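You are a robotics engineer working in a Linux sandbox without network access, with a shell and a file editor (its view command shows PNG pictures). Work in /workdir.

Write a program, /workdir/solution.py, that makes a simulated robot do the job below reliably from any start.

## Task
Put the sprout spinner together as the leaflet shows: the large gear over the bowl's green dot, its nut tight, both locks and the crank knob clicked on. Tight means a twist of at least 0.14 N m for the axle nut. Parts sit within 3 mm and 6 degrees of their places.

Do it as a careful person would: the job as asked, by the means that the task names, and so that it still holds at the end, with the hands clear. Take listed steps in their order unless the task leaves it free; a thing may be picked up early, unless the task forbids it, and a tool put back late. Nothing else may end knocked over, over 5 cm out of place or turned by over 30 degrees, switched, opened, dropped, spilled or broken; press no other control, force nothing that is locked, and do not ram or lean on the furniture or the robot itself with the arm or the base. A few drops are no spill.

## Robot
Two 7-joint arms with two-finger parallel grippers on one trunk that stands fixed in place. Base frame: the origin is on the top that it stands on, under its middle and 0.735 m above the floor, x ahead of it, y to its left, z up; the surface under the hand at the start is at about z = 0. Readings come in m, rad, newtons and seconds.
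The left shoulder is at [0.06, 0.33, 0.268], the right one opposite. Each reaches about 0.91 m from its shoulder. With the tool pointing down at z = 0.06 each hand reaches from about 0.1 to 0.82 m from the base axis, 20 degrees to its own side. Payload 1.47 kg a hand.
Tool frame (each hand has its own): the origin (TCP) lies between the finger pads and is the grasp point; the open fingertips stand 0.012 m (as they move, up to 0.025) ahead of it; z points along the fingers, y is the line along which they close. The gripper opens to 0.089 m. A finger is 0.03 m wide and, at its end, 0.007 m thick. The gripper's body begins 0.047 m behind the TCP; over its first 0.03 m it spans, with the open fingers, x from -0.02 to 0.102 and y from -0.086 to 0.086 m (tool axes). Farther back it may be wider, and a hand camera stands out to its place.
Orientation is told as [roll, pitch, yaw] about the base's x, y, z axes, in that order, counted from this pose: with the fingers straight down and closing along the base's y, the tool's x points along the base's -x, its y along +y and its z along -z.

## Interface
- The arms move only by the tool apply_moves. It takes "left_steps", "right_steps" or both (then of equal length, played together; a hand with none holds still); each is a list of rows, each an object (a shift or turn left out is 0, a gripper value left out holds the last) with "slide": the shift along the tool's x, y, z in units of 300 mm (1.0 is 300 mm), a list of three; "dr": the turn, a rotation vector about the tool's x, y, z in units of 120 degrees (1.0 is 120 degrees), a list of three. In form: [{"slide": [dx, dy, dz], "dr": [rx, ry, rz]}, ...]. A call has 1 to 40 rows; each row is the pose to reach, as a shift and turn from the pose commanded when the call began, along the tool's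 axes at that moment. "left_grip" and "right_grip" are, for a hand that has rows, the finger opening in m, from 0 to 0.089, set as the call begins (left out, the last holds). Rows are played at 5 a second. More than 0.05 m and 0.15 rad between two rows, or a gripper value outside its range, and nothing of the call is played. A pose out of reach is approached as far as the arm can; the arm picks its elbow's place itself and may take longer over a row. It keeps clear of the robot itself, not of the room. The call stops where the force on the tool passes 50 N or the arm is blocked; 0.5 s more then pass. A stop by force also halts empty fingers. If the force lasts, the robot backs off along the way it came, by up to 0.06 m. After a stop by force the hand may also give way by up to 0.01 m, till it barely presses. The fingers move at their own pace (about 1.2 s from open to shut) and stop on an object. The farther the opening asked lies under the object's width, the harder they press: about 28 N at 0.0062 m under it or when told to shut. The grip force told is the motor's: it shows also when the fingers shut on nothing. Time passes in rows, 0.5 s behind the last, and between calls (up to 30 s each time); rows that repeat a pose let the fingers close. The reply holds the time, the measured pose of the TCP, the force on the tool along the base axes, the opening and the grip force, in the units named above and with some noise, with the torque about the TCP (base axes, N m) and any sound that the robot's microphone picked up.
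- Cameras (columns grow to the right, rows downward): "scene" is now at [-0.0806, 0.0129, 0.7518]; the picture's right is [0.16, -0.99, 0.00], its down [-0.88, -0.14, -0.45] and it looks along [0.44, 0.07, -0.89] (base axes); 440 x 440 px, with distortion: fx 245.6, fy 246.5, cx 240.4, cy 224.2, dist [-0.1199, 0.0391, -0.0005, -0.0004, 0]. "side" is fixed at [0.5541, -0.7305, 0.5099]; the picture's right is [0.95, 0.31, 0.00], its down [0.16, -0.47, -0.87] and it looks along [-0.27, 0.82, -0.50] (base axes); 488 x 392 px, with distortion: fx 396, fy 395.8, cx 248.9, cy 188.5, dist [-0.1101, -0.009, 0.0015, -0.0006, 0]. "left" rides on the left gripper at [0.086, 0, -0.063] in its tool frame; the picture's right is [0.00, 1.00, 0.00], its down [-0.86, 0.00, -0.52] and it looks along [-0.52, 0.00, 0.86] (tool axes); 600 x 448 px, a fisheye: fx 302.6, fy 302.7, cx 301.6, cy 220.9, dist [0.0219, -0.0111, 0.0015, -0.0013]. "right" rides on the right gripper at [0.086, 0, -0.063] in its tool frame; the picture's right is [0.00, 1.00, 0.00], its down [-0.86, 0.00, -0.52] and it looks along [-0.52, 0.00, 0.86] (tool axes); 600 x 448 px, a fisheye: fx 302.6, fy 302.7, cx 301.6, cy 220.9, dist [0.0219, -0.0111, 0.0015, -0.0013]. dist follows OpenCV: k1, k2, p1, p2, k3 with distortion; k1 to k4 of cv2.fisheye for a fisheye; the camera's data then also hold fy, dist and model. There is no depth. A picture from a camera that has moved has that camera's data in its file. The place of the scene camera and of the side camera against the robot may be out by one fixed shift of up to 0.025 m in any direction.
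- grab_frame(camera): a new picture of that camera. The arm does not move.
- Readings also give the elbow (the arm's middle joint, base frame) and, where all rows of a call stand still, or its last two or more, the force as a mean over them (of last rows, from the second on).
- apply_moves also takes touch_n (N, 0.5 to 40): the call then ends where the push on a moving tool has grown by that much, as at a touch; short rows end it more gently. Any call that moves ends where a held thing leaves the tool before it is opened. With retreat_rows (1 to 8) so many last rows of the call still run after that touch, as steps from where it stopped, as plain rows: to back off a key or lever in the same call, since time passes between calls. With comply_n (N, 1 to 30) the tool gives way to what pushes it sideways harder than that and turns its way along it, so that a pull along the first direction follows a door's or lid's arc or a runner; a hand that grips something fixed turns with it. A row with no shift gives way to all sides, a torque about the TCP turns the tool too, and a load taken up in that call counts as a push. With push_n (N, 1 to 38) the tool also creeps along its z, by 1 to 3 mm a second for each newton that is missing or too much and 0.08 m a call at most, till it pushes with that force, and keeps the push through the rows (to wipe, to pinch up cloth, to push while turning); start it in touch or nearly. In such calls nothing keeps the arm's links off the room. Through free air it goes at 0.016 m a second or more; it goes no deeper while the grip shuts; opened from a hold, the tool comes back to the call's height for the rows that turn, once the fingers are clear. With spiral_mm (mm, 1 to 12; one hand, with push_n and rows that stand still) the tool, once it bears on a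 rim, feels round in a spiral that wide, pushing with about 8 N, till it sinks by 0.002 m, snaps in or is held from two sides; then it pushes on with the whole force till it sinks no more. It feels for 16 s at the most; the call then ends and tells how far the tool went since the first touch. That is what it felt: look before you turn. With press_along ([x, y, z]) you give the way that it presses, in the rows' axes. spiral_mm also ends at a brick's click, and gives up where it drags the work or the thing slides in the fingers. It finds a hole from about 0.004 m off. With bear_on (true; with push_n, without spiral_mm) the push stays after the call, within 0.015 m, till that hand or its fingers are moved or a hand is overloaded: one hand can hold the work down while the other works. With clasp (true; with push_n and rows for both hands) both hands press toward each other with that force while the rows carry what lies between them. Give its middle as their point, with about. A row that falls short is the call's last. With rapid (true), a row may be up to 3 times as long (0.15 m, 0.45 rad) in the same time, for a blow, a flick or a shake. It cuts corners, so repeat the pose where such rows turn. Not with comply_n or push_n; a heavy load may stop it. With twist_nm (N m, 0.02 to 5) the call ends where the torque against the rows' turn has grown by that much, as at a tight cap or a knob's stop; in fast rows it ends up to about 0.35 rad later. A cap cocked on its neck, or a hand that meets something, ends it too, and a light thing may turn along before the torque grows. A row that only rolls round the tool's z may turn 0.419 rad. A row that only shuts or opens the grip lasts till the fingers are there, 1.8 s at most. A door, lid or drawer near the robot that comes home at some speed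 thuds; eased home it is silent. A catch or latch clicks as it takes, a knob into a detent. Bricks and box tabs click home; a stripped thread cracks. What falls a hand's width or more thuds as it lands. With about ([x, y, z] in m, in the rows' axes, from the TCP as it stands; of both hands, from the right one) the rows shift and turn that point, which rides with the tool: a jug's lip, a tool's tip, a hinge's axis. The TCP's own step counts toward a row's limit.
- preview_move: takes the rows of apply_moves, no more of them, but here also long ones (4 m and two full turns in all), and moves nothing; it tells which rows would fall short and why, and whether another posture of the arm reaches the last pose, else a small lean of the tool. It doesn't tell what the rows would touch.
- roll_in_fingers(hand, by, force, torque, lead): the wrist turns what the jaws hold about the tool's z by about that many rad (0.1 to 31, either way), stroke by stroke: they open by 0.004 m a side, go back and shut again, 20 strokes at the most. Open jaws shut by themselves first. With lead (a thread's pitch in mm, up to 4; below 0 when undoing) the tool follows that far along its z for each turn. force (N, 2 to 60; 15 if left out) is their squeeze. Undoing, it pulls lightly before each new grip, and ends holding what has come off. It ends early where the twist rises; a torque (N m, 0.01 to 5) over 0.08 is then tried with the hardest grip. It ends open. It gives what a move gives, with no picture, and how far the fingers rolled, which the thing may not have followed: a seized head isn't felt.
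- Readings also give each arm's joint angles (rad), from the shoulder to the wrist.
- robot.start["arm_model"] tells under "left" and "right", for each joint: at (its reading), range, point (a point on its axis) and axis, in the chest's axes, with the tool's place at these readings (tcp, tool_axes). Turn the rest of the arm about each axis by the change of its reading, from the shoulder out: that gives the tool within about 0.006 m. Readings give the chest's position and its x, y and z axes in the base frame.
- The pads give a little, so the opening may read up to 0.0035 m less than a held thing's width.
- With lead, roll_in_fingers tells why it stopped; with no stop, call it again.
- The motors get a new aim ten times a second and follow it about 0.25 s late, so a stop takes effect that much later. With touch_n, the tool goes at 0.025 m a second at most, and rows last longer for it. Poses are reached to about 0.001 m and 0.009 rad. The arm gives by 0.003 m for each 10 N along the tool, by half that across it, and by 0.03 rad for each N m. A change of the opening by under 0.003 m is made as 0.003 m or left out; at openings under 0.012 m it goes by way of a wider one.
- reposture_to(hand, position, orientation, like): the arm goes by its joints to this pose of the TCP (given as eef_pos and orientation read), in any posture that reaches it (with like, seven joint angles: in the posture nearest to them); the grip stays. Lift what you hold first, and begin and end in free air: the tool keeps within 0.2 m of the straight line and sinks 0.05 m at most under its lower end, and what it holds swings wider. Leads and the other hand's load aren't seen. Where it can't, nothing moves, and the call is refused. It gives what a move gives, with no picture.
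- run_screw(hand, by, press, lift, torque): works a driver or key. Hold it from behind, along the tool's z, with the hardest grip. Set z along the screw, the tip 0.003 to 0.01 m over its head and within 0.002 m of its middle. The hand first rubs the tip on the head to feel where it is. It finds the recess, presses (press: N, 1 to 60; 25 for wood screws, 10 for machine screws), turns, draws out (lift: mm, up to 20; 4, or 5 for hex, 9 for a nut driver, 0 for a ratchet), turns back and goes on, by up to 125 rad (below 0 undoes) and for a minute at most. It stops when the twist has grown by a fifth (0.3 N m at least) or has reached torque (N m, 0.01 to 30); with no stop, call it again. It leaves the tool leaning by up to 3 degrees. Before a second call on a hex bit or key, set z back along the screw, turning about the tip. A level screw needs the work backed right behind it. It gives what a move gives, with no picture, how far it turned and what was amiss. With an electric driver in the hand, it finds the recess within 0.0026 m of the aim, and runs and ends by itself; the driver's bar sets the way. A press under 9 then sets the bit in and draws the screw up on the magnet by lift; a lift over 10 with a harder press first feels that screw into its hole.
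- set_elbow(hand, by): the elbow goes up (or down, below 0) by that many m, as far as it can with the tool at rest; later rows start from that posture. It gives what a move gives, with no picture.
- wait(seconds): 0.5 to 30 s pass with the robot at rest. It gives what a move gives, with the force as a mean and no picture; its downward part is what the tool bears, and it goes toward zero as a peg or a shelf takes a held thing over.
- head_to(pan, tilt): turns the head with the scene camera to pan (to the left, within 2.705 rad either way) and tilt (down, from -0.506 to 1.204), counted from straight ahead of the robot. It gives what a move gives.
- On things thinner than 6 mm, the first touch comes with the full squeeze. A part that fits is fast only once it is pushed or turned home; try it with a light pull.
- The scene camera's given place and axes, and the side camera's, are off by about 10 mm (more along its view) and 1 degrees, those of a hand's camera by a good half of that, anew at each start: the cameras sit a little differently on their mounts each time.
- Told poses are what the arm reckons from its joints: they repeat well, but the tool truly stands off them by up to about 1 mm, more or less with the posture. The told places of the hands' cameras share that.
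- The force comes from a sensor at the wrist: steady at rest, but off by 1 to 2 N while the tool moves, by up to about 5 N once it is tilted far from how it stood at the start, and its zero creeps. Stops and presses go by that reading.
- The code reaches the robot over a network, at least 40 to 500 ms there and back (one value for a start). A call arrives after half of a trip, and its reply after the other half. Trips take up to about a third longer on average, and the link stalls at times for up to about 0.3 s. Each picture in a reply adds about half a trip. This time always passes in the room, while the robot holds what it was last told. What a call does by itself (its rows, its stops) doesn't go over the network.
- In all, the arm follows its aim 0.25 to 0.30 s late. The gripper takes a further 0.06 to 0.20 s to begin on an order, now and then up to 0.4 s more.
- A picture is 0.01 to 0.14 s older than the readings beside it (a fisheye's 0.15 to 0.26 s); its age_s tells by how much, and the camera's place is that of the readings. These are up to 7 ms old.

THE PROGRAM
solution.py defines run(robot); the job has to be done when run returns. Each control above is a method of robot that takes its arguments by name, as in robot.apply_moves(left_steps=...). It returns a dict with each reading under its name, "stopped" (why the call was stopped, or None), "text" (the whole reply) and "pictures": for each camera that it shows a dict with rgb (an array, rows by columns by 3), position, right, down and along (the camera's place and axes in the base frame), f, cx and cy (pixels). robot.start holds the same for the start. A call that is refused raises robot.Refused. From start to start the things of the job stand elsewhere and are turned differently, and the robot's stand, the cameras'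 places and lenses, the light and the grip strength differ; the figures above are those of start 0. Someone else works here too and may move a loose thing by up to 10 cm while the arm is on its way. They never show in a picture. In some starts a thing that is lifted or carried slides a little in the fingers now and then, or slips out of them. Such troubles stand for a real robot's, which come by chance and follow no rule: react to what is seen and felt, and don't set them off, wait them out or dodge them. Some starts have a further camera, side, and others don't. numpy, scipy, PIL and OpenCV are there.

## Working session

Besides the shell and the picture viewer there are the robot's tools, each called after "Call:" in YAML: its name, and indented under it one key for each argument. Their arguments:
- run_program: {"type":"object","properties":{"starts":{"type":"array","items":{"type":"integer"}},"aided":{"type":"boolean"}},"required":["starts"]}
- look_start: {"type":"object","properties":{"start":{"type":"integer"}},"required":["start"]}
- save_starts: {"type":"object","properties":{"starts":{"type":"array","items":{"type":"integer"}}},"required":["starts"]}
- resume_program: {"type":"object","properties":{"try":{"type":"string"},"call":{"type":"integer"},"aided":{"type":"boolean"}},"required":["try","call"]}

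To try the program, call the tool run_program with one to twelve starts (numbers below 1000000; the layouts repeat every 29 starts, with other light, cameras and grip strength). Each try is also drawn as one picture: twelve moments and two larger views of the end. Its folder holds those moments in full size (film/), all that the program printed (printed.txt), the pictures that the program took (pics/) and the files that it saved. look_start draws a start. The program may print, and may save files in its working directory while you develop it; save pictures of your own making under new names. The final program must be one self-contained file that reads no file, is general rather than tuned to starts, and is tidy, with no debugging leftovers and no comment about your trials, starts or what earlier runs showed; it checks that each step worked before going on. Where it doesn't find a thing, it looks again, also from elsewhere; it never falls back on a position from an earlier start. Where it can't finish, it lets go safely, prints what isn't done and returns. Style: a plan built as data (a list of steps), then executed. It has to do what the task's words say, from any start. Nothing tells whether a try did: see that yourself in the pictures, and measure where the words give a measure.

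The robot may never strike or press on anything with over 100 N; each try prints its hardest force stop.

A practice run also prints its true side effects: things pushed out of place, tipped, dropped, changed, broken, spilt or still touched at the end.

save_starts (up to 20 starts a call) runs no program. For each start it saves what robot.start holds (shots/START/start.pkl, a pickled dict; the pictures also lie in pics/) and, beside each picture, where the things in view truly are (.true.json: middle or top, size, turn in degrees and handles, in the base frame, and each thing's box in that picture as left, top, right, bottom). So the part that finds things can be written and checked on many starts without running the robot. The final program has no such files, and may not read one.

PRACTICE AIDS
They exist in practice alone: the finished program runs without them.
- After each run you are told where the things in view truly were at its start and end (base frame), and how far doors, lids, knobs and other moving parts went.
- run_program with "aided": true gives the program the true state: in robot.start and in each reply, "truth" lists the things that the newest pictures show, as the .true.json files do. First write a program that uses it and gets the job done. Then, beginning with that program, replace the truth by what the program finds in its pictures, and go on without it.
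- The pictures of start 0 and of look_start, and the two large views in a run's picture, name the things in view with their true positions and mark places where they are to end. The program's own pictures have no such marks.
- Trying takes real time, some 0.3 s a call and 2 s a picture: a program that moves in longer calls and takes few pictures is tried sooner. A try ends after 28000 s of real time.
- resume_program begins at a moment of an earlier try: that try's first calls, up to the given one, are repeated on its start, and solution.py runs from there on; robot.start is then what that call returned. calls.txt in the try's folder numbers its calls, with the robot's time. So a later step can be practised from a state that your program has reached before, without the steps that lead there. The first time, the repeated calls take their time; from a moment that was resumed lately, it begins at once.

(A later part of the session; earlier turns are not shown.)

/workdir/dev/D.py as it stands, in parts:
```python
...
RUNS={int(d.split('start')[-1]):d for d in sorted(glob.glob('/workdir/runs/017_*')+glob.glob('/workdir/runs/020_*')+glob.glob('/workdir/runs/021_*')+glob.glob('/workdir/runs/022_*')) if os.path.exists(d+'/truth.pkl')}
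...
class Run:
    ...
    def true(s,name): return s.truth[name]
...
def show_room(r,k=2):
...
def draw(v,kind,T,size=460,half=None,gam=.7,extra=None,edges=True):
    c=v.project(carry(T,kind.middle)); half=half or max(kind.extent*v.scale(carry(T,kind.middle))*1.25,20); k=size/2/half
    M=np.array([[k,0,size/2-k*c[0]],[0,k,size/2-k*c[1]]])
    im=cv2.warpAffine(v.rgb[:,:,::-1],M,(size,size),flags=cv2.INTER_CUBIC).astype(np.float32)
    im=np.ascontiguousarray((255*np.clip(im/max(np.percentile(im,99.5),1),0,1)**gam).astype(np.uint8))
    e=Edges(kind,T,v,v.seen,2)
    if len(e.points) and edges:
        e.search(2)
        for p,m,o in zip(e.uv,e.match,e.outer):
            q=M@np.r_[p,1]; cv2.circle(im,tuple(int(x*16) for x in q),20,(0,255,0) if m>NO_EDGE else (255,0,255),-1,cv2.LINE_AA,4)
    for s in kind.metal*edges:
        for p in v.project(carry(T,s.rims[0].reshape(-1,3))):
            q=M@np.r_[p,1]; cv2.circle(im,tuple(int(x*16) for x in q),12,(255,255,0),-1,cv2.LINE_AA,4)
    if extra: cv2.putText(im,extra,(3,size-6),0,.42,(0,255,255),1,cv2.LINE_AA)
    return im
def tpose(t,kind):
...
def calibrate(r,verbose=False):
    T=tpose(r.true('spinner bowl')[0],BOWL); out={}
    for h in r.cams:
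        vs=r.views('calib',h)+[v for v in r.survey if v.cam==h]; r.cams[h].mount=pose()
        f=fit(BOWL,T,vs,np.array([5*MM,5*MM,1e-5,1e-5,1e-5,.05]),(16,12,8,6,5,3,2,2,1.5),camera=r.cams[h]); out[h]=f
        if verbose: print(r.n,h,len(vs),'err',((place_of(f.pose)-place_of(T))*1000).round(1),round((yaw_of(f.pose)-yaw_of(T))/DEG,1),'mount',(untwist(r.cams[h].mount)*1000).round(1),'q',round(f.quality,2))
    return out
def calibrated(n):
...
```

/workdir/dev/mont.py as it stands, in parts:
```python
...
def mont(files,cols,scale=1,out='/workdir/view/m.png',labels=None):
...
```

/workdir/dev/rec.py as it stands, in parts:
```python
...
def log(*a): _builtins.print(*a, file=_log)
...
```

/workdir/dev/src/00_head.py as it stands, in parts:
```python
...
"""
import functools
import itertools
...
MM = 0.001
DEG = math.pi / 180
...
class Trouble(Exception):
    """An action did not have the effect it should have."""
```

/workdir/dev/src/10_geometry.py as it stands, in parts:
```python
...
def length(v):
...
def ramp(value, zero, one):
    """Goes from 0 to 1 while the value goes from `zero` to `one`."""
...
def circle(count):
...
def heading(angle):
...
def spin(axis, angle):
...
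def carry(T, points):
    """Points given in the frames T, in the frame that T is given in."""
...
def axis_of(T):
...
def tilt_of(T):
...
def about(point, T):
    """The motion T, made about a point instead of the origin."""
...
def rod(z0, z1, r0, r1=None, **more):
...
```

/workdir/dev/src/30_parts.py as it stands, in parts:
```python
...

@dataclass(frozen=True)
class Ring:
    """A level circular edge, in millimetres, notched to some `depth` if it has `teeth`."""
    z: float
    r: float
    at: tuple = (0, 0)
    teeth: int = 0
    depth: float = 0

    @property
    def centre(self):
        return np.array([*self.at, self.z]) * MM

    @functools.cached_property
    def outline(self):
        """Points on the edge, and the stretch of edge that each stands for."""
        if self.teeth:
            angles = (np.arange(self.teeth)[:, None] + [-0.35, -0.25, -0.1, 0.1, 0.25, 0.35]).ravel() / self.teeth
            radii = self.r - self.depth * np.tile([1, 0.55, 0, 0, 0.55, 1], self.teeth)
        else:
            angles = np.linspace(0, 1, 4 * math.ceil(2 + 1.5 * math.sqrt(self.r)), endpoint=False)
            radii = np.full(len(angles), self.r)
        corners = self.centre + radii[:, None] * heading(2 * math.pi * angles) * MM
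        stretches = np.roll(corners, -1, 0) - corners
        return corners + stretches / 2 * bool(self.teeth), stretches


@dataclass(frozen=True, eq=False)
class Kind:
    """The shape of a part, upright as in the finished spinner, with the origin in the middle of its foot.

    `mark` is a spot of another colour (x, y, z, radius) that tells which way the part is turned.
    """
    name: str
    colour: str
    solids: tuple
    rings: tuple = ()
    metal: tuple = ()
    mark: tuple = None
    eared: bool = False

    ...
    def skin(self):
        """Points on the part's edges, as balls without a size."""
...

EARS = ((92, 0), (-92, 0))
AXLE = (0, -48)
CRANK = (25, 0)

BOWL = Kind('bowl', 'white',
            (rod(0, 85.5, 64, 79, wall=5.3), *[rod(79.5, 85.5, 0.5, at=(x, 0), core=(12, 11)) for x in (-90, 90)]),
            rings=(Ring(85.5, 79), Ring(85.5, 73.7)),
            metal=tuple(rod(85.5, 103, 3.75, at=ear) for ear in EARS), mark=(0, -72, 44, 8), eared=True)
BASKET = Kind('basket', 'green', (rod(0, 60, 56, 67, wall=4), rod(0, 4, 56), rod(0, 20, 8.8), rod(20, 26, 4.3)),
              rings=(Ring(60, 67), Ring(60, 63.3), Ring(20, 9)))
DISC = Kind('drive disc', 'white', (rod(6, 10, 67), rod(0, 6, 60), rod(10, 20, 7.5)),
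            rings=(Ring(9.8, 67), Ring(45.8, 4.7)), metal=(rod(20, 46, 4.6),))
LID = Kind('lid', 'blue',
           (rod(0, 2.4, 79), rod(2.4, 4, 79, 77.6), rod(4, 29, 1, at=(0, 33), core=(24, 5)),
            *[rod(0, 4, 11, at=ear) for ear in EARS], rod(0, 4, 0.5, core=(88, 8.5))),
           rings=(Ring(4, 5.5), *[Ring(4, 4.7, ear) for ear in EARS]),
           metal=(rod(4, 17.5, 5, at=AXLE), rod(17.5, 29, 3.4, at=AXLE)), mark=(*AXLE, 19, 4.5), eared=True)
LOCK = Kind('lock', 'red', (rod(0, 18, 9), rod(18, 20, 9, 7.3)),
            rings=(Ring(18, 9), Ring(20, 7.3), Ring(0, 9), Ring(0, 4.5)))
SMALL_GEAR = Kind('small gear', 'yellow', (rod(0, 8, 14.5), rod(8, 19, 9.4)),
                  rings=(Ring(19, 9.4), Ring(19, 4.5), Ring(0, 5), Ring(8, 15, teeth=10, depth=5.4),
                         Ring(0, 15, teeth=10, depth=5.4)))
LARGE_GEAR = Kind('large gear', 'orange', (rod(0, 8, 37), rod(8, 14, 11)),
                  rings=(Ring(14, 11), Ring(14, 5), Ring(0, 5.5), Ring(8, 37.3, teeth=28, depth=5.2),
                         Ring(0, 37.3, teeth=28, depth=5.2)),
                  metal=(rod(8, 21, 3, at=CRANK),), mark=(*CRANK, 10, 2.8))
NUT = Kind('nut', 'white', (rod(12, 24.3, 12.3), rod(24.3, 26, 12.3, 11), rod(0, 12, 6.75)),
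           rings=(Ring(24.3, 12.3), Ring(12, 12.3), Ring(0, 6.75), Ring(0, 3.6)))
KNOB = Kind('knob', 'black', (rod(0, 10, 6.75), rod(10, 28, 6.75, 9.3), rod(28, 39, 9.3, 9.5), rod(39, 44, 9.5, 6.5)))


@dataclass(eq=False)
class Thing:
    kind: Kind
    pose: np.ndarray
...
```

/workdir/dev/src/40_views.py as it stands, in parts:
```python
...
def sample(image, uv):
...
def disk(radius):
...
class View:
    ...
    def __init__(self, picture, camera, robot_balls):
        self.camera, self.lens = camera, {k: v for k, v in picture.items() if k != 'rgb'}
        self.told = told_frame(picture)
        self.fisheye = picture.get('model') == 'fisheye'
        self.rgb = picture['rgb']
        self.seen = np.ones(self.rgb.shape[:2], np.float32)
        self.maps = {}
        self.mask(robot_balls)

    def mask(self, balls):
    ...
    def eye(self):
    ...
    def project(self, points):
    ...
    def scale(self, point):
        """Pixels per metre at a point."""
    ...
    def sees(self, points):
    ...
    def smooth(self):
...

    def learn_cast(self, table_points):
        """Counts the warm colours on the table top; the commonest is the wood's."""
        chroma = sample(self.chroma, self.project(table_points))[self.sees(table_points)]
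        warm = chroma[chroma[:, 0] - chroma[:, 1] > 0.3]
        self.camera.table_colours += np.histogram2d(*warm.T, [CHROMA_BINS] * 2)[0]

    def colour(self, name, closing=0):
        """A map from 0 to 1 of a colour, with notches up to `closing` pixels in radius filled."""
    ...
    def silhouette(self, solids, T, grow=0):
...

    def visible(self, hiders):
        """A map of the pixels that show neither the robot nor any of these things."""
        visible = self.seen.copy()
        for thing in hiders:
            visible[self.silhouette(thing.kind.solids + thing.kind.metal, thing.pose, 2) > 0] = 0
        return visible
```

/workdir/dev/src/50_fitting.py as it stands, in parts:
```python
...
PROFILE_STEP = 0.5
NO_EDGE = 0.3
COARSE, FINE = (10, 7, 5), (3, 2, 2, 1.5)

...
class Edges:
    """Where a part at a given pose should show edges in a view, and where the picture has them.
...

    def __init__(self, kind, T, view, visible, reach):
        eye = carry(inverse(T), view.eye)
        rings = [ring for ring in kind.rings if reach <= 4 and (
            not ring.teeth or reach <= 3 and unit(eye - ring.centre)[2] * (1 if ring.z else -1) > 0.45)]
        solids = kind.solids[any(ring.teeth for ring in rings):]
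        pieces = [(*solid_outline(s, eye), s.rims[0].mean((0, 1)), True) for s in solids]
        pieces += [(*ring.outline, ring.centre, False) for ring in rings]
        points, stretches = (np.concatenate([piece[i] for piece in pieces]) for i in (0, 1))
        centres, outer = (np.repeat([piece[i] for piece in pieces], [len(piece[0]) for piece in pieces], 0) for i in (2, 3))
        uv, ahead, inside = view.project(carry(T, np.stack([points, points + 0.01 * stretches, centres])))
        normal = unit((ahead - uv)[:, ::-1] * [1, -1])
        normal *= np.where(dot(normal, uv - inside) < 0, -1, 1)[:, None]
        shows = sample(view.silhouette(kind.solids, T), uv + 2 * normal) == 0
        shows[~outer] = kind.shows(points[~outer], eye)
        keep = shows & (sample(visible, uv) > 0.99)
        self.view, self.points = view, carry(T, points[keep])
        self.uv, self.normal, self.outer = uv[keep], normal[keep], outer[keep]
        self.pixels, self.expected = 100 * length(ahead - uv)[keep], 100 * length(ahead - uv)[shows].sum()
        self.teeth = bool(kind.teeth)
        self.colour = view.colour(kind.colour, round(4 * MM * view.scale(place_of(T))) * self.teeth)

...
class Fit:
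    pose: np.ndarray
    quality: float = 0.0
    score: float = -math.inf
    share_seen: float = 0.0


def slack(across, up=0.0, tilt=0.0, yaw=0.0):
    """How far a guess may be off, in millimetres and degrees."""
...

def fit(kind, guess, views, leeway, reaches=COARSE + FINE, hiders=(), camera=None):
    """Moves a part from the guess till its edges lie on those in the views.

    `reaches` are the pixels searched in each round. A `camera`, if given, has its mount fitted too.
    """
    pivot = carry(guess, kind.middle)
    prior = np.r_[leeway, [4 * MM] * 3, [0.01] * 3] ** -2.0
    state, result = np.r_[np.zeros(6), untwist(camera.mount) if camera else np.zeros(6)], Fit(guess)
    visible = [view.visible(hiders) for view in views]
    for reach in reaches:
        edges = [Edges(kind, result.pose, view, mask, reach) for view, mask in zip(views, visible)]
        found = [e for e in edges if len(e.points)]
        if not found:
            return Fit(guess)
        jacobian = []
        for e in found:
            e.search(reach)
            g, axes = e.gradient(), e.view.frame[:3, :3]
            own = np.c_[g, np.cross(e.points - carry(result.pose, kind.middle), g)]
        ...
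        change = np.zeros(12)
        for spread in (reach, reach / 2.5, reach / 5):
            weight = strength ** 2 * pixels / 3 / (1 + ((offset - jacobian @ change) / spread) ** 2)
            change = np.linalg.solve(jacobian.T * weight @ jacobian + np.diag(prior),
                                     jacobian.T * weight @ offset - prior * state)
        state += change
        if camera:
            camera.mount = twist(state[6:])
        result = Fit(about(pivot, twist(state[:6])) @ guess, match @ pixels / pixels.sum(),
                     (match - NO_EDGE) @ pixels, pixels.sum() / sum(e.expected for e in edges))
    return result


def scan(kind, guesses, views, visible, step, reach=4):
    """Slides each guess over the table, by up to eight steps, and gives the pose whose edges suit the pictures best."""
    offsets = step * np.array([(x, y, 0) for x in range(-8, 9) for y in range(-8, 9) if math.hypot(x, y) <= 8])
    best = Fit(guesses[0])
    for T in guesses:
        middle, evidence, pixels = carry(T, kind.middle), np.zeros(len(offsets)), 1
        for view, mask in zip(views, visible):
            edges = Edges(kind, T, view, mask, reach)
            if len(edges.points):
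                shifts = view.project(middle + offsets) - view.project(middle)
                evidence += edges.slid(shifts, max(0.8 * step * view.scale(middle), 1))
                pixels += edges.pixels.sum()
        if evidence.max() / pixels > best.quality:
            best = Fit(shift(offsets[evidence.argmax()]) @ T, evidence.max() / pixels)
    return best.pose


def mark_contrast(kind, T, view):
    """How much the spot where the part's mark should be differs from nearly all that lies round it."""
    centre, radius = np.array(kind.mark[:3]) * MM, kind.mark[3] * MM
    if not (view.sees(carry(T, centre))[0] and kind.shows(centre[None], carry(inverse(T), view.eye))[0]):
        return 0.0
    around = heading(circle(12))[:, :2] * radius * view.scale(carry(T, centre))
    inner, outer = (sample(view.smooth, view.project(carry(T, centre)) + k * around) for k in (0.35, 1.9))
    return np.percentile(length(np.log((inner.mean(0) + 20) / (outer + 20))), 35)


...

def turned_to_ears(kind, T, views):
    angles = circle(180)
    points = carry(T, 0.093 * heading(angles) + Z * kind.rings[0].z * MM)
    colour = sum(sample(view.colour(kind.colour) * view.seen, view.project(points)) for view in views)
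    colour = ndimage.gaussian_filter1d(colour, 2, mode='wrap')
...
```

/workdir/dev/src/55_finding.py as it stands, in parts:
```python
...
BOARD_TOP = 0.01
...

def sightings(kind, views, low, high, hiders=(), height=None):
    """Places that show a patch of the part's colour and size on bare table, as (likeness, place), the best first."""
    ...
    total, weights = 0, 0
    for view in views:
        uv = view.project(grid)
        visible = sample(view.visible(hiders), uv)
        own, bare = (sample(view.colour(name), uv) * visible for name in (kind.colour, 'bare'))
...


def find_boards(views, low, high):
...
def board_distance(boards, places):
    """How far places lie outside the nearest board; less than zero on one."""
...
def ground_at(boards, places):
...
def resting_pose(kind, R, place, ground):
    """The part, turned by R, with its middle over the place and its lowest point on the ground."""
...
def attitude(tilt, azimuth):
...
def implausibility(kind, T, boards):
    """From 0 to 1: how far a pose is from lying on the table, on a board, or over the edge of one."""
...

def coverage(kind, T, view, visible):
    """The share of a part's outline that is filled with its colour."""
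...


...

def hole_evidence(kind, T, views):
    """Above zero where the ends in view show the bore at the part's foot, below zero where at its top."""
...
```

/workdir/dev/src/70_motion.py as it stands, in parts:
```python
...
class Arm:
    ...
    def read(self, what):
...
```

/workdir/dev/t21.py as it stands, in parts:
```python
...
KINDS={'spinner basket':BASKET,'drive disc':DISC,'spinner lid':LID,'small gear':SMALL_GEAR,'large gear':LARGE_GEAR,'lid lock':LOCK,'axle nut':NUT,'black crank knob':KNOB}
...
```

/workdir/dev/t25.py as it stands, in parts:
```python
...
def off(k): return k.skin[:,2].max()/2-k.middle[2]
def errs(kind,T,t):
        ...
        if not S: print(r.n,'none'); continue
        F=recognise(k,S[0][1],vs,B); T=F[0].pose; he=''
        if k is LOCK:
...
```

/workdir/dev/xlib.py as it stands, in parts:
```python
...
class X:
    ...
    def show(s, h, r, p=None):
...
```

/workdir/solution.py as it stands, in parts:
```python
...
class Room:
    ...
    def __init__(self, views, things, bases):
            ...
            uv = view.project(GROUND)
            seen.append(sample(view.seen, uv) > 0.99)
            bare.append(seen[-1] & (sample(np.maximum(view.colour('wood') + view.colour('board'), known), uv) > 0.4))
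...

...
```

```bash
cd /workdir/dev; python3 - <<'E'
p='src/30_parts.py'; s=open(p).read()
s=s.replace('''@dataclass(frozen=True, eq=False)
class Kind:
    """The shape of a part, upright as in the finished spinner, with the origin in the middle of its foot.

    `mark` is a spot of another colour (x, y, z, radius) that tells which way the part is turned.
    """
    name: str
    colour: str
    solids: tuple
    rings: tuple = ()
    metal: tuple = ()
    mark: tuple = None
''','''@dataclass(frozen=True)
class Band:
    """The stretch of a part that the fingers close on, in millimetres."""
    z: tuple
    width: float
    at: tuple = (0, 0)


@dataclass(frozen=True, eq=False)
class Kind:
    """The shape of a part, upright as in the finished spinner, with the origin in the middle of its foot.

    `marks` are spots of another colour (x, y, z, radius) that tell which way the part is turned.
    """
    name: str
    colour: str
    solids: tuple
    band: Band = None
    rings: tuple = ()
    metal: tuple = ()
    marks: tuple = ()
''')
i=s.index("EARS = "); j=s.index("@dataclass(eq=False)\nclass Thing")
s=s[:i]+'''EARS = ((92, 0), (-92, 0))
AXLE = (0, -48)
CRANK = (25, 0)
GREEN_DOT = np.array([0, -72, 44]) * MM
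BOWL_MOUTH = rod(85, 85.5, 73)

BOWL = Kind('bowl', 'white',
            (rod(0, 85.5, 64, 79, wall=5.3), *[rod(79.5, 85.5, 0.5, at=(x, 0), core=(12, 11)) for x in (-90, 90)]),
            rings=(Ring(85.5, 79), Ring(85.5, 73.7)),
            metal=tuple(rod(85.5, 103, 3.75, at=ear) for ear in EARS), eared=True)
BASKET = Kind('basket', 'green', (rod(0, 60, 56, 67, wall=4), rod(0, 4, 56), rod(0, 20, 8.8), rod(20, 26, 4.3)),
              Band((5, 20), 17.6), rings=(Ring(60, 67), Ring(60, 63.3), Ring(20, 9)))
DISC = Kind('drive disc', 'white', (rod(6, 10, 67), rod(0, 6, 60), rod(10, 20, 7.5)),
            Band((22, 46), 9.4), rings=(Ring(9.8, 67), Ring(45.8, 4.7)), metal=(rod(20, 46, 4.6),))
LID = Kind('lid', 'blue',
           (rod(0, 2.4, 79), rod(2.4, 4, 79, 77.6), rod(4, 29, 1, at=(0, 33), core=(24, 5)),
            *[rod(0, 4, 11, at=ear) for ear in EARS], rod(0, 4, 0.5, core=(88, 8.5))),
           Band((6, 29), 12, at=(0, 33)), rings=(Ring(4, 5.5), *[Ring(4, 4.7, ear) for ear in EARS]),
           metal=(rod(4, 17.5, 5, at=AXLE), rod(17.5, 29, 3.4, at=AXLE)), marks=((*AXLE, 19, 4.5),), eared=True)
LOCK = Kind('lock', 'red', (rod(0, 18, 9), rod(18, 20, 9, 7.3)),
            Band((0, 18), 18), rings=(Ring(18, 9), Ring(20, 7.3), Ring(0, 9), Ring(0, 4.5)))
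SMALL_GEAR = Kind('small gear', 'yellow', (rod(0, 8, 14.5), rod(8, 19, 9.4)), Band((8, 19), 18.8),
                  rings=(Ring(19, 9.4), Ring(19, 4.5), Ring(0, 5), *[Ring(z, 15, teeth=10, depth=5.4) for z in (0, 8)]))
LARGE_GEAR = Kind('large gear', 'orange', (rod(0, 8, 37), rod(8, 14, 11)), Band((0, 8), 74.4),
                  rings=(Ring(14, 11), Ring(14, 5), Ring(0, 5.5), *[Ring(z, 37.3, teeth=28, depth=5.2) for z in (0, 8)]),
                  metal=(rod(8, 21, 3, at=CRANK),), marks=((*CRANK, 10, 2.8), (*CRANK, 21, 3)))
NUT = Kind('nut', 'white', (rod(12, 24.3, 12.3), rod(24.3, 26, 12.3, 11), rod(0, 12, 6.75)),
           Band((12, 24.3), 24.8), rings=(Ring(24.3, 12.3), Ring(12, 12.3), Ring(0, 6.75), Ring(0, 3.6)))
KNOB = Kind('knob', 'black', (rod(0, 10, 6.75), rod(10, 28, 6.75, 9.3), rod(28, 39, 9.3, 9.5), rod(39, 44, 9.5, 6.5)),
            Band((25, 40), 19))
PARTS = (BOWL, BASKET, LID, LARGE_GEAR, DISC, SMALL_GEAR, LOCK, LOCK, NUT, KNOB)


'''+s[j:]
s=s.replace('''    @property
    def bottom(self):
        return carry(self.pose, self.kind.skin[:, :3])[:, 2].min()''','''    @property
    def bottom(self):
        return carry(self.pose, self.kind.skin[:, :3])[:, 2].min()

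    @property
    def top(self):
        return carry(self.pose, self.kind.skin[:, :3])[:, 2].max()''')
open(p,'w').write(s)

p='src/40_views.py'; s=open(p).read()
i=s.index("    def visible(self, hiders):")
s=s[:i]+'''    def without(self, hiders, window=None):
        """This view less the pixels that show any of these things, and less all outside the mouth of a `window` bowl."""
        view = copy.copy(self)
        view.seen = self.seen * self.silhouette([BOWL_MOUTH], window.pose) if window else self.seen.copy()
        for thing in hiders:
            view.seen[self.silhouette(thing.kind.solids + thing.kind.metal, thing.pose, 2) > 0] = 0
        return view
'''
s=s.replace('''        self.rgb = picture['rgb']
        self.seen = np.ones(self.rgb.shape[:2], np.float32)
''','''        self.rgb = picture['rgb']
        self.smooth = cv2.GaussianBlur(self.rgb.astype(np.float32), (0, 0), 0.75)
        self.chroma = np.log((self.smooth[..., ::2] + 4) / (self.smooth[..., 1:2] + 4))
        self.seen = np.ones(self.rgb.shape[:2], np.float32)
''')
i=s.index("    @functools.cached_property\n    def smooth"); j=s.index("    def learn_cast")
s=s[:i]+s[j:]
open(p,'w').write(s)
p='src/00_head.py'; s=open(p).read(); s=s.replace("import functools","import copy\nimport functools"); open(p,'w').write(s)

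p='src/50_fitting.py'; s=open(p).read()
s=s.replace("def __init__(self, kind, T, view, visible, reach):","def __init__(self, kind, T, view, reach):").replace("sample(visible, uv) > 0.99","sample(view.seen, uv) > 0.99")
s=s.replace("reaches=COARSE + FINE, hiders=(), camera=None","reaches=COARSE + FINE, camera=None").replace("    visible = [view.visible(hiders) for view in views]\n","")
s=s.replace("[Edges(kind, result.pose, view, mask, reach) for view, mask in zip(views, visible)]","[Edges(kind, result.pose, view, reach) for view in views]")
s=s.replace("def scan(kind, guesses, views, visible, step, reach=4):","def scan(kind, guesses, views, step, reach=4):").replace('''        for view, mask in zip(views, visible):
            edges = Edges(kind, T, view, mask, reach)''','''        for view in views:
            edges = Edges(kind, T, view, reach)''')
s=s.replace('''    score: float = -math.inf
''','').replace('''match @ pixels / pixels.sum(),
                     (match - NO_EDGE) @ pixels, pixels.sum()''','''match @ pixels / pixels.sum(),
                     pixels.sum()''').replace("NO_EDGE = 0.3\n","")
i=s.index('def mark_contrast('); j=s.index('def turned_to_ears(')
s=s[:i]+'''def spot_contrast(view, centre, radius):
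    """How much a spot differs in colour from most of what lies round it."""
    around = heading(circle(12))[:, :2] * radius * view.scale(centre)
    inner, outer = (sample(view.smooth, view.project(centre) + k * around) for k in (0.35, 1.9))
    return view.sees(centre)[0] * np.percentile(length(np.log((inner.mean(0) + 20) / (outer + 20))), 35)


def turned_to_marks(kind, T, views):
    """Of the turns of a part that look alike but for its marks, the one that shows them."""
    return max(T @ spin(Z, circle(kind.teeth or 2)), key=lambda option: sum(
        spot_contrast(view, carry(option, mark[:3]), mark[3]) for view in views for mark in np.array(kind.marks) * MM))


'''+s[j:]
open(p,'w').write(s)

p='src/55_finding.py'; s=open(p).read()
s=s.replace("def sightings(kind, views, low, high, hiders=(), height=None):","def sightings(kind, views, low, high, height=None):").replace("sample(view.visible(hiders), uv)","sample(view.seen, uv)")
i=s.index('def coverage('); j=s.index('def hole_evidence(')
s=s[:i]+'''def coverage(kind, T, view):
    """The share of a part's outline that is filled with its colour."""
    shape = view.silhouette(kind.solids, T) * view.seen
    return (view.colour(kind.colour) * shape).sum() / (shape.sum() + 30)


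def refine(kind, T, views, leeway):
    """A close fit from a rough one, with the part turned the right way about its axis."""
    if kind.eared:
        T = turned_to_ears(kind, T, views)
    if kind is not LARGE_GEAR:
        T = fit(kind, T, views, leeway, (4, 4) if kind.small else (8, 6, 4)).pose
    if kind.teeth:
        T = scan(kind, T @ spin(Z, circle(5) / kind.teeth), views, 0.8 * MM, 3)
    found = fit(kind, T, views, leeway, (3, *FINE))
    if kind.marks:
        found.pose = turned_to_marks(kind, found.pose, views)
    found.quality *= 0.5 + 0.5 * ramp(max(coverage(kind, found.pose, view) for view in views), 0.2, 0.6)
    return found


def rough_poses(kind, place, views, boards):
    """The likeliest poses of a part near a place, for each way in which it might lie, and whether it leans."""
    step = (1.2 if kind.small else 2.5) * MM

    def best(tilts, azimuths, ground):
        return scan(kind, [resting_pose(kind, attitude(tilt * DEG, azimuth), place, ground)
                           for tilt in tilts for azimuth in azimuths], views, step)

    by_edge = abs(board_distance(boards, place)) < kind.extent + 0.012
    for ground in (0, BOARD_TOP) if by_edge else (ground_at(boards, place),):
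        level = [best([tilt], [0], ground) for tilt in ([0] if kind is BOWL else [0, 180])]
        if kind.small:
            lying = best([90], circle(24), ground)
            level += [lying, scan(kind, [lying @ about(kind.middle, spin(X, math.pi))], views, step)]
        yield from itertools.product(level, (False, True))
    if by_edge and kind.small:
        yield from ((best(tilts, circle(12), 0), True) for tilts in ((25, 45), (135, 155), (75,), (105,)))
    elif by_edge:
        away = circle(24)[np.argmax(board_distance(boards, place + 0.01 * heading(circle(24))))]
        yield from ((best([math.degrees(BOARD_TOP / (span * kind.radius))], [away], 0), True) for span in (1.1, 1.7))


def recognise(kind, place, views, boards):
    """The best fit of a part near a place. Its quality also counts how well the part would be supported."""
    fits = []
    for guess, leaning in rough_poses(kind, place, views, boards):
        fits.append(refine(kind, guess, views, slack(3, 3 * leaning, 10 * leaning, 10)))
        fits[-1].quality *= (1 - 0.12 * leaning) * (1 - 0.4 * implausibility(kind, fits[-1].pose, boards))
    return max(fits, key=lambda found: found.quality)


'''+s[j:]
open(p,'w').write(s)
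s=open('D.py').read()
s=s.replace("Edges(kind,T,v,v.seen,2)","Edges(kind,T,v,2)").replace("m>NO_EDGE","m>.3")
open('D.py','w').write(s)
s=open('t25.py').read()
i=s.index("        F=recognise")
s=s[:i]+'''        F=recognise(k,S[0][1],vs,B); T=F.pose; he=''
        if k is LOCK:
            he=hole_evidence(k,T,vs)
            if he<0: T=T@about(k.middle,spin(X,math.pi))
            he=f'hole {he:.2f}'
        bad,txt=errs(k,T,t); tt.append(time.time()-t0)
        if not bad: E.append(Thing(k,T).middle-c+off(k)*axis_of(T)); M.append(F.quality)
        if bad: nb+=bad; print(r.n,'BAD'*int(bad),txt,he,f'{F.quality:.2f}')
    if E: print(name,'good',len(E),'bad',nb,'rms',np.sqrt(np.mean(np.square(E),0))*1000,'merit',np.percentile(M,[0,10,50]),'t',np.mean(tt).round(2))
'''
open('t25.py','w').write(s)
E
cat > src/60_room.py <<'E'
# ---------------------------------------------------------------- the room

CELL = 0.01
CORNER = np.array([-0.5, -1.2, 0])
GROUND = np.moveaxis(np.indices((140, 240, 1))[..., 0], 0, -1) * CELL + CORNER
WORK_STRIP = GROUND[(abs(GROUND[..., 0] - 0.3) < 0.2) & (abs(GROUND[..., 1]) < 0.7)]
ROBOT_HALF_WIDTH = 0.465
TALLEST = 0.29
FAR = 0.08

FLANGE = Kind('flange', 'white', (rod(0, 14, 67),))
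POLE = Kind('pole', 'black', (rod(0, 130, 50), rod(50, 130, 1, core=(110, 28)), rod(130, 800, 35, 120, at=(-20, 0))))


def cell_of(points):
    return (points - CORNER) / CELL


def bare_ground(view, things):
    """For each cell of the ground, whether the view has it in sight, and whether it shows table or a known thing."""
    known = sum(view.silhouette(thing.kind.solids + thing.kind.metal, thing.pose, 6) for thing in things) > 0
    uv = view.project(GROUND)
    seen = sample(view.seen, uv) > 0.99
    return seen, seen & (sample(np.maximum(view.colour('bare'), known), uv) > 0.4)


def main_patches(mask):
    patches, _ = ndimage.label(mask)
    sizes = np.bincount(patches.ravel())
    return mask & (sizes > 0.2 * sizes[1:].max(initial=0))[patches]


class Room:
    """What stands on and round the table besides the known things, carved out along the lines of sight to bare table.

    Walls are taken to rise wherever the table ends, less a `margin`.
    """

    def __init__(self, views, things, margin):
        seen, bare = zip(*(bare_ground(view, things) for view in views))
        table = ndimage.binary_opening(ndimage.binary_closing(2 * np.sum(bare, 0) > np.sum(seen, 0)), iterations=2)
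        self.table = main_patches(table & (GROUND[..., 0] > 0.05))
        if not self.table.any():
            raise Trouble('the table is not in view')
        raised = ndimage.binary_opening(~self.table & (GROUND[..., 0] > 0.14), np.ones((5, 5)))
        heights = TALLEST * ndimage.binary_dilation(raised, mask=~self.table, iterations=3)
        for view, mask in zip(views, bare):
            landings = (mask & self.table).astype(np.float32)
            for z in np.arange(0.02, min(TALLEST, view.eye[2] - 0.05), 0.02):
                landing = view.eye + (GROUND + z * Z - view.eye) * view.eye[2] / (view.eye[2] - z)
                heights = np.where(sample(landings, cell_of(landing)[..., 1::-1]) > 0.99, np.minimum(heights, z), heights)
        self.heights = np.where(self.within_walls(margin), ndimage.grey_closing(ndimage.grey_opening(heights, 2), 3), 1.0)
        levels = np.arange(0, TALLEST + 0.2, CELL)
        self.field = (ndimage.distance_transform_edt(self.heights[..., None] <= levels) - 0.5) * CELL

    def within_walls(self, margin):
        x, y = GROUND[..., 0], GROUND[..., 1]
        hull = cv2.fillConvexPoly(np.zeros(x.shape, np.uint8), cv2.convexHull(np.int32(np.argwhere(self.table)[:, ::-1])), 1)
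        hull[x[:, 0] < 0.35] = hull[abs(x[:, 0] - 0.25) < 0.1].any(0)
        return (cv2.erode(hull, disk(margin / CELL)) > 0) | (abs(y) < ROBOT_HALF_WIDTH) & (x < 0.5)

    def distance(self, points):
        return ndimage.map_coordinates(self.field, np.moveaxis(cell_of(points), -1, 0), order=1, mode='nearest')
E
cat > src/80_looking.py <<'E'
# ---------------------------------------------------------------- looking

TABLE_LOW, TABLE_HIGH = np.array([0.02, -1.05]), np.array([0.64, 1.05])
SURE, PLAUSIBLE = 0.42, 0.27


def nearest_view(views, point):
    return min(views, key=lambda view: length(view.eye - point) + 1 - view.sees(point + 0.03 * heading(circle(8))).mean())


def take_stock(kinds, views, boards, known):
    """Rough poses of loose parts in pictures of the whole table, leaving out those that do not show."""
    things = []
    for kind in kinds:
        clear = [view.without(known + things) for view in views]
        candidates = sightings(kind, clear, TABLE_LOW, TABLE_HIGH)[:4]
        fits = [(likeness, recognise(kind, place, [nearest_view(clear, place)], boards))
                for likeness, place in candidates if likeness > 0.3 * candidates[0][0]]
        if fits:
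            things.append(Thing(kind, max(fits, key=lambda pair: pair[0] ** 0.3 * pair[1].quality)[1].pose))
    return things
E
cat > t32.py <<'E'
from t25 import *
KINDS['spinner bowl']=BOWL; NAME={v:k for k,v in KINDS.items()}
ims=[]
for n in sorted(RUNS):
    r=Run(n) if sys.argv[1]=='raw' else calibrated(n); t0=time.time(); vs=r.survey
    B=find_boards(vs,TABLE_LOW,TABLE_HIGH); th=take_stock(PARTS,vs,B,[]); t1=time.time()-t0
    out=[]
    for x in th:
        t=min(r.true(NAME[x.kind]),key=lambda t:length(x.middle-t['centre'])); e=length((x.middle-t['centre'])[:2])*1000
        out.append(f"{x.kind.name[:5]} {e:.0f}{'!'*int(e>15)}"+(f"({tilt_of(x.pose)/DEG:.0f}/{t['tilt']})" if abs(tilt_of(x.pose)/DEG-t['tilt'])>20 and x.kind is not LOCK else ''))
    print(n,len(th),' '.join(out),f'{t1:.1f}s')
    R0=Room(list(r.first.values()),[],.04); R=Room(vs,th+B,.01)
    im=np.concatenate([show_room(R0,1),show_room(R,1)],1); im=cv2.resize(im[10:],None,fx=1.6,fy=1.6,interpolation=cv2.INTER_NEAREST); cv2.putText(im,str(n),(3,14),0,.5,(0,0,255)); ims.append(im)
mont(ims,2,out=f'/workdir/view/m_{sys.argv[1]}.png')
E
(python3 t32.py raw > /tmp/a.txt 2>&1 & python3 t32.py cal > /tmp/b.txt 2>&1; wait); cat /tmp/a.txt /tmp/b.txt
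```

```text
0 10 bowl 7 baske 7 lid 4 large 5(180/0) drive 9 small 8 lock 3 lock 8 nut 4 knob 2 6.6s
1 10 bowl 9 baske 4 lid 10 large 11 drive 4 small 4 lock 5 lock 10 nut 335!(90/0) knob 11 7.1s
2 10 bowl 7 baske 7 lid 9 large 7 drive 1 small 3 lock 9 lock 6 nut 13(0/180) knob 2 6.5s
3 10 bowl 7 baske 5(180/0) lid 7 large 7 drive 2 small 4(90/44) lock 5 lock 7 nut 6 knob 6 7.3s
4 10 bowl 7 baske 9 lid 6(180/0) large 14 drive 13 small 11 lock 10 lock 12 nut 3 knob 7 5.2s
5 10 bowl 2 baske 5 lid 2 large 8 drive 6 small 5 lock 9 lock 4 nut 2 knob 3 5.6s
6 10 bowl 5 baske 5 lid 4 large 4 drive 6 small 6 lock 7 lock 5 nut 4 knob 6 6.7s
7 10 bowl 1 baske 8 lid 3(180/0) large 6 drive 7 small 6 lock 5 lock 8 nut 4 knob 476! 6.4s
9 10 bowl 10 baske 10(180/0) lid 10 large 11 drive 9 small 2 lock 11 lock 6 nut 367!(90/0) knob 492! 7.2s
11 10 bowl 8 baske 6 lid 6 large 4 drive 8 small 8(90/25) lock 4 lock 10 nut 6 knob 3 5.8s
12 10 bowl 4 baske 4 lid 7 large 6 drive 6 small 6(90/0) lock 5 lock 1 nut 7 knob 2 7.0s
16 10 bowl 8 baske 6 lid 2 large 5 drive 7 small 8(180/0) lock 9 lock 3 nut 1 knob 509!(180/90) 6.6s
17 10 bowl 3 baske 9 lid 3 large 2 drive 11 small 3 lock 2 lock 12 nut 3 knob 3 6.7s
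22 10 bowl 3 baske 8 lid 2 large 3 drive 7 small 7 lock 2 lock 8 nut 388!(180/0) knob 444! 6.6s
23 10 bowl 7 baske 2 lid 6 large 9 drive 1 small 2 lock 12 lock 5 nut 9 knob 980!(180/90) 6.7s
0 10 bowl 1 baske 1 lid 0 large 1 drive 1 small 0 lock 1 lock 1 nut 1 knob 1 5.4s
1 10 bowl 1 baske 1 lid 2 large 2 drive 3 small 3 lock 3 lock 3 nut 120!(90/0) knob 1 6.0s
2 10 bowl 0 baske 2 lid 3 large 2 drive 2 small 2 lock 2 lock 0 nut 6(0/180) knob 2 6.5s
3 10 bowl 2 baske 1 lid 2 large 2 drive 3 small 2(90/44) lock 1 lock 1 nut 2 knob 270! 7.1s
4 10 bowl 1 baske 2 lid 1 large 5 drive 3 small 3 lock 2 lock 1 nut 1 knob 2 5.8s
5 10 bowl 2 baske 3 lid 2 large 2 drive 3 small 3 lock 3 lock 1 nut 2 knob 2 5.6s
6 10 bowl 0 baske 1 lid 0 large 0 drive 1 small 1 lock 1 lock 1 nut 1 knob 1 6.2s
7 10 bowl 1 baske 1 lid 1 large 2 drive 1 small 2 lock 1 lock 0 nut 2 knob 473! 6.3s
9 10 bowl 1 baske 0 lid 1 large 1 drive 1 small 1 lock 2 lock 3 nut 607!(90/0) knob 2 7.2s
11 10 bowl 1 baske 1 lid 2 large 1 drive 1 small 1 lock 0 lock 1 nut 2 knob 1 6.0s
12 10 bowl 2 baske 2 lid 2 large 2 drive 3 small 1 lock 3 lock 1 nut 2 knob 2 7.9s
16 10 bowl 1 baske 1 lid 1 large 2 drive 1 small 1(176/0) lock 1 lock 2 nut 4 knob 1 7.2s
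17 10 bowl 1 baske 2 lid 1 large 1 drive 4 small 1 lock 1 lock 1 nut 1 knob 1 6.6s
22 10 bowl 1 baske 4 lid 2 large 1 drive 4 small 4 lock 1 lock 5 nut 1 knob 426! 6.7s
23 10 bowl 1 baske 9(180/10) lid 1 large 1 drive 1 small 1 lock 5 lock 1 nut 1 knob 1 5.9s
```

View /workdir/view/m_cal.png

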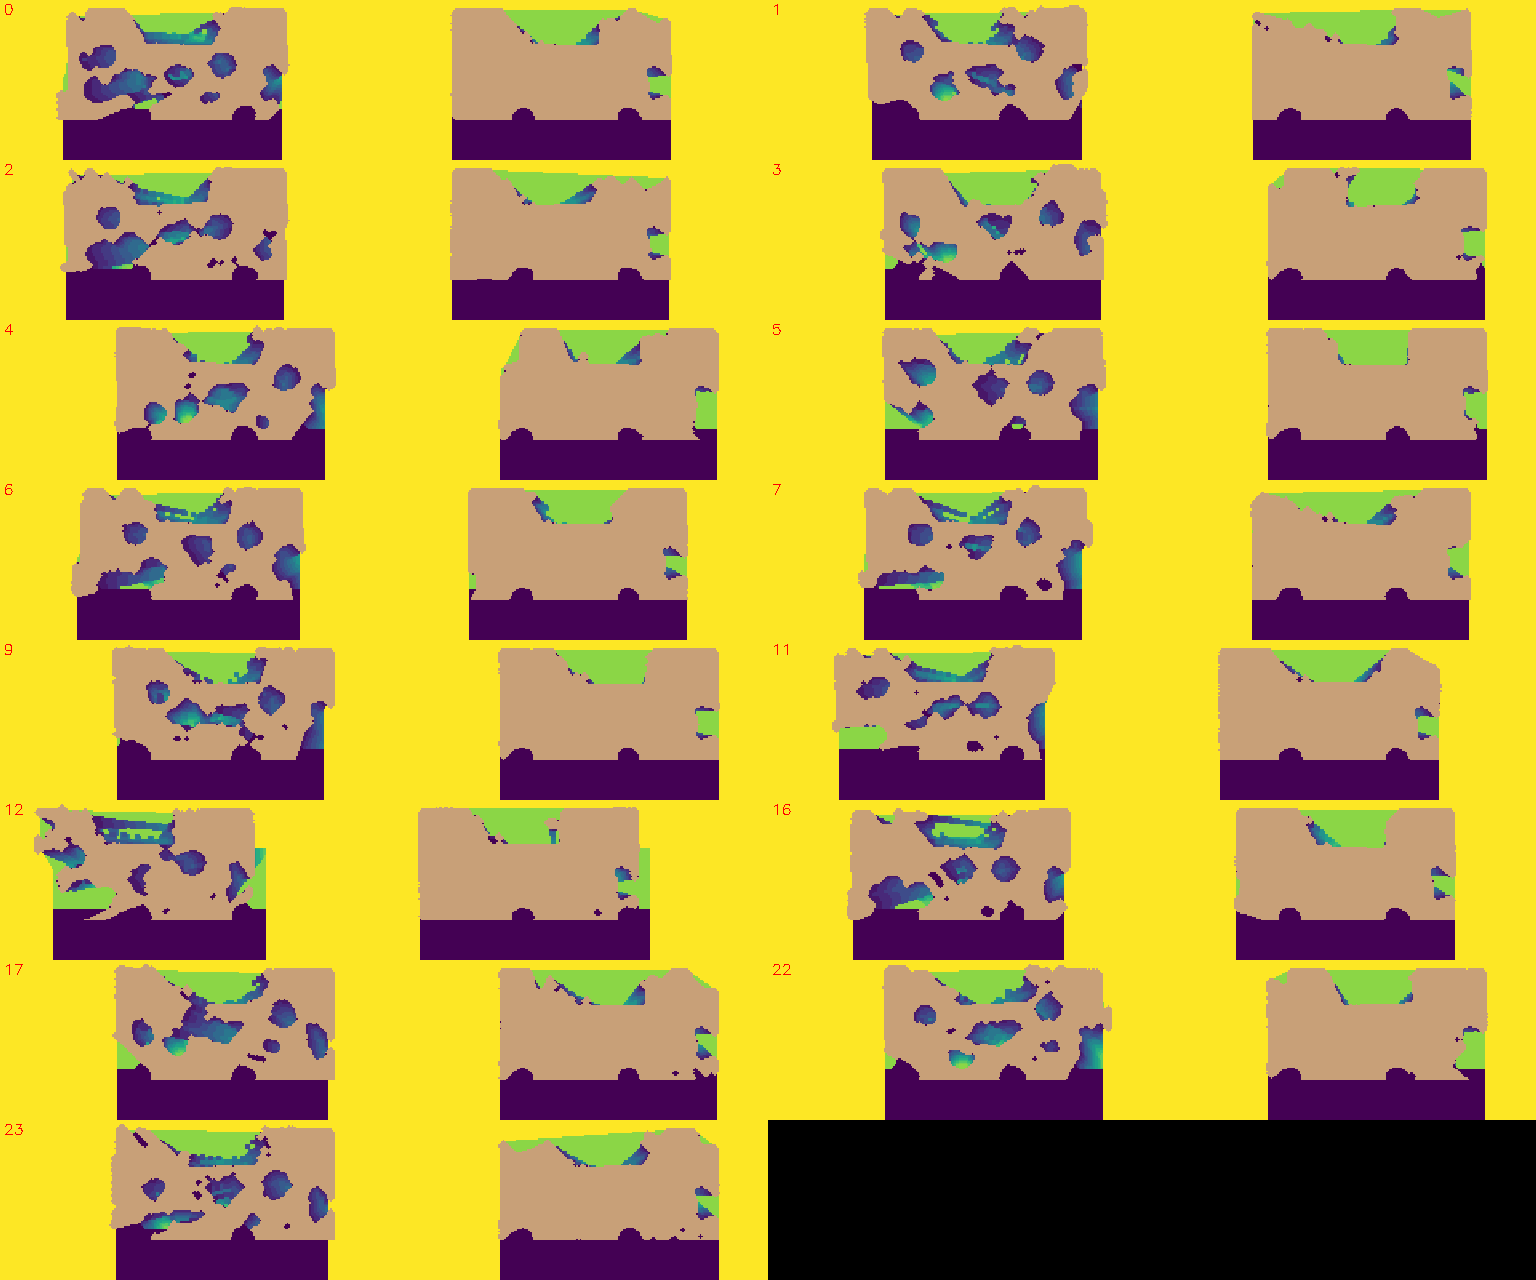

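```bash
cd /workdir/dev; cat > t33.py <<'E'
from t25 import *
KINDS['spinner bowl']=BOWL; NAME={v:k for k,v in KINDS.items()}
ims=[]
for n,k in ((1,NUT),(9,NUT),(3,KNOB),(7,KNOB),(22,KNOB),(16,KNOB)):
    r=calibrated(n); vs=r.survey
    B=find_boards(vs,TABLE_LOW,TABLE_HIGH); th=take_stock(PARTS[:8],vs,B,[])
    clear=[v.without(th) for v in vs]; S=sightings(k,clear,TABLE_LOW,TABLE_HIGH)
    for l,p in (S+S)[:6]:
        v=nearest_view(clear,p); f=recognise(k,p,[v],B); ok=length((p-r.true(NAME[k])[0]['centre'])[:2])<.02
        ims.append(draw(v,k,f.pose,200,half=45,edges=False,extra=f"{'OK '*int(ok)}{l:.2f} q{f.quality:.2f} {p[0]:.2f},{p[1]:.2f}"))
mont(ims,6)
E
python3 t33.py
```

```text
(no output)
```

View /workdir/view/m.png

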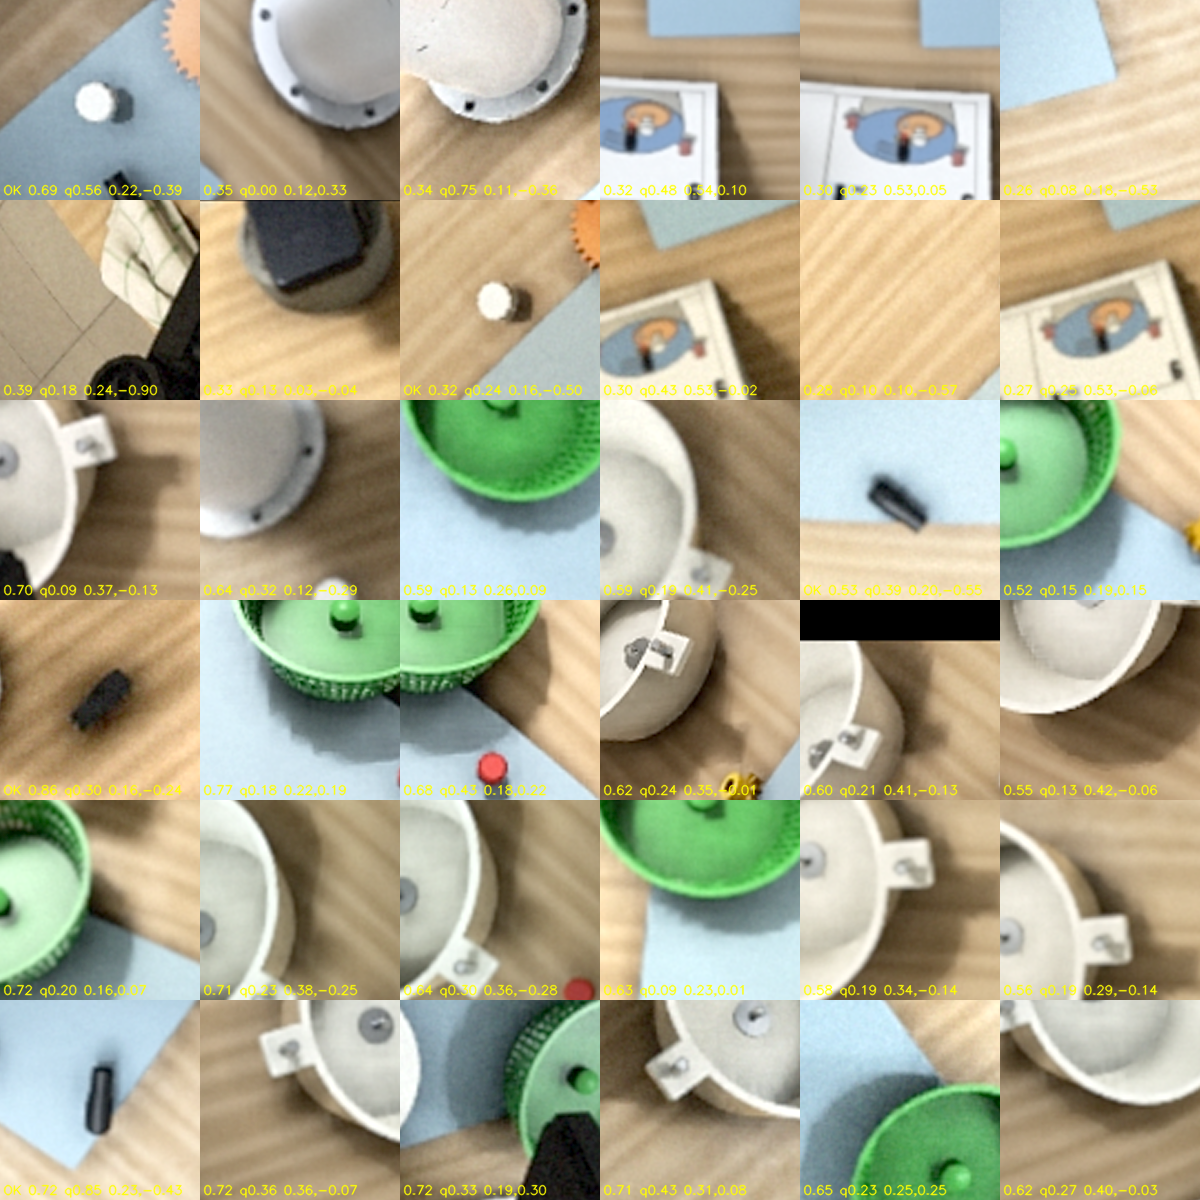

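```bash
cd /workdir/dev; cat > t34.py <<'E'
from t25 import *
KINDS['spinner bowl']=BOWL
for n in sorted(RUNS):
    r=calibrated(n); c=np.array(r.true('black crank knob')[0]['centre']); out=[]
    things=[Thing(k,tpose(r.true(nm)[0],k)) for nm,k in KINDS.items() if k in(BOWL,BASKET)]
    K=[];Sh=[]
    for v in r.survey:
        ok=v.sees(WORK_STRIP); L=np.log(v.smooth.max(-1)+4); ref=np.median(sample(L,v.project(WORK_STRIP))[ok])
        ch=v.chroma-v.camera.cast; sat=ch[...,0]-ch[...,1]
        if v.sees(c)[0] and length(v.eye-c)<.5:
            uv=v.project(c+.004*heading(circle(12))); K.append((np.median(sample(L,uv))-ref,np.median(sample(sat,uv)),ref))
        for t in things:
            if length(v.eye-t.middle)<.5:
                m=(v.silhouette(t.kind.solids,t.pose,14)>0)&(v.without(things).seen>0)
                if m.sum()>100:
                    d=m&(L<=np.percentile(L[m],10)); Sh.append((np.median(L[d])-ref,np.median(sat[d])))
    Sh.sort()
    print(n,'knob',np.round(K,2).tolist(),'shadow',np.round(Sh[:3],2).tolist())
E
python3 t34.py
```

```text
0 knob [[-1.76, -0.11, 5.05], [-1.72, -0.12, 5.15]] shadow [[-1.31, 0.9], [-1.14, -0.41], [-1.11, 0.78]]
1 knob [[-2.02, -0.16, 5.05], [-1.42, -0.17, 5.05]] shadow [[-1.37, 0.79], [-1.22, -0.44], [-1.04, 0.7]]
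2 knob [[-1.57, 0.02, 5.06], [-1.92, 0.1, 5.06]] shadow [[-1.56, 1.02], [-1.54, -0.26], [-1.06, -0.28]]
3 knob [[-1.09, -0.21, 5.05], [-1.27, -0.23, 4.97]] shadow [[-1.39, 0.83], [-1.07, -0.37], [-1.0, 0.67]]
4 knob [[-1.37, -0.19, 5.13], [-1.24, -0.17, 5.06], [-1.57, -0.19, 5.05]] shadow [[-1.41, 0.87], [-1.34, -0.4], [-1.06, 0.83]]
5 knob [[-1.75, -0.16, 5.02], [-1.66, -0.15, 5.0]] shadow [[-1.75, 0.09], [-1.39, 0.75], [-1.32, 0.86]]
6 knob [[-1.61, -0.11, 4.96]] shadow [[-1.44, 0.86], [-1.19, -0.09], [-1.03, -0.4]]
7 knob [[-2.74, 0.12, 5.03], [-2.7, 0.01, 5.24]] shadow [[-1.55, -0.34], [-1.45, 0.95], [-1.22, -0.35]]
9 knob [[-1.46, -0.17, 4.75]] shadow [[-1.59, 0.69], [-1.33, -0.38], [-0.95, 0.91]]
11 knob [[-1.4, -0.06, 5.05], [-1.43, -0.05, 5.15]] shadow [[-2.13, 0.16], [-1.07, -0.26], [-1.07, -0.26]]
12 knob [[-1.55, -0.17, 5.1]] shadow [[-1.42, -0.29], [-1.36, -0.24], [-1.2, 0.86]]
16 knob [[-1.21, -0.18, 4.85], [-1.34, -0.2, 4.87]] shadow [[-1.25, 0.86], [-1.2, -0.37], [-1.09, -0.37]]
17 knob [[-0.93, -0.14, 5.02], [-1.62, -0.08, 5.01]] shadow [[-1.51, 0.93], [-1.06, -0.43], [-0.94, -0.36]]
22 knob [[-1.17, -0.23, 5.0]] shadow [[-1.31, -0.35], [-1.28, 0.56], [-1.26, 0.5]]
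23 knob [[-1.31, -0.22, 4.89], [-1.46, -0.2, 4.92]] shadow [[-1.6, 0.85], [-1.33, 0.65], [-1.02, 0.79]]
```

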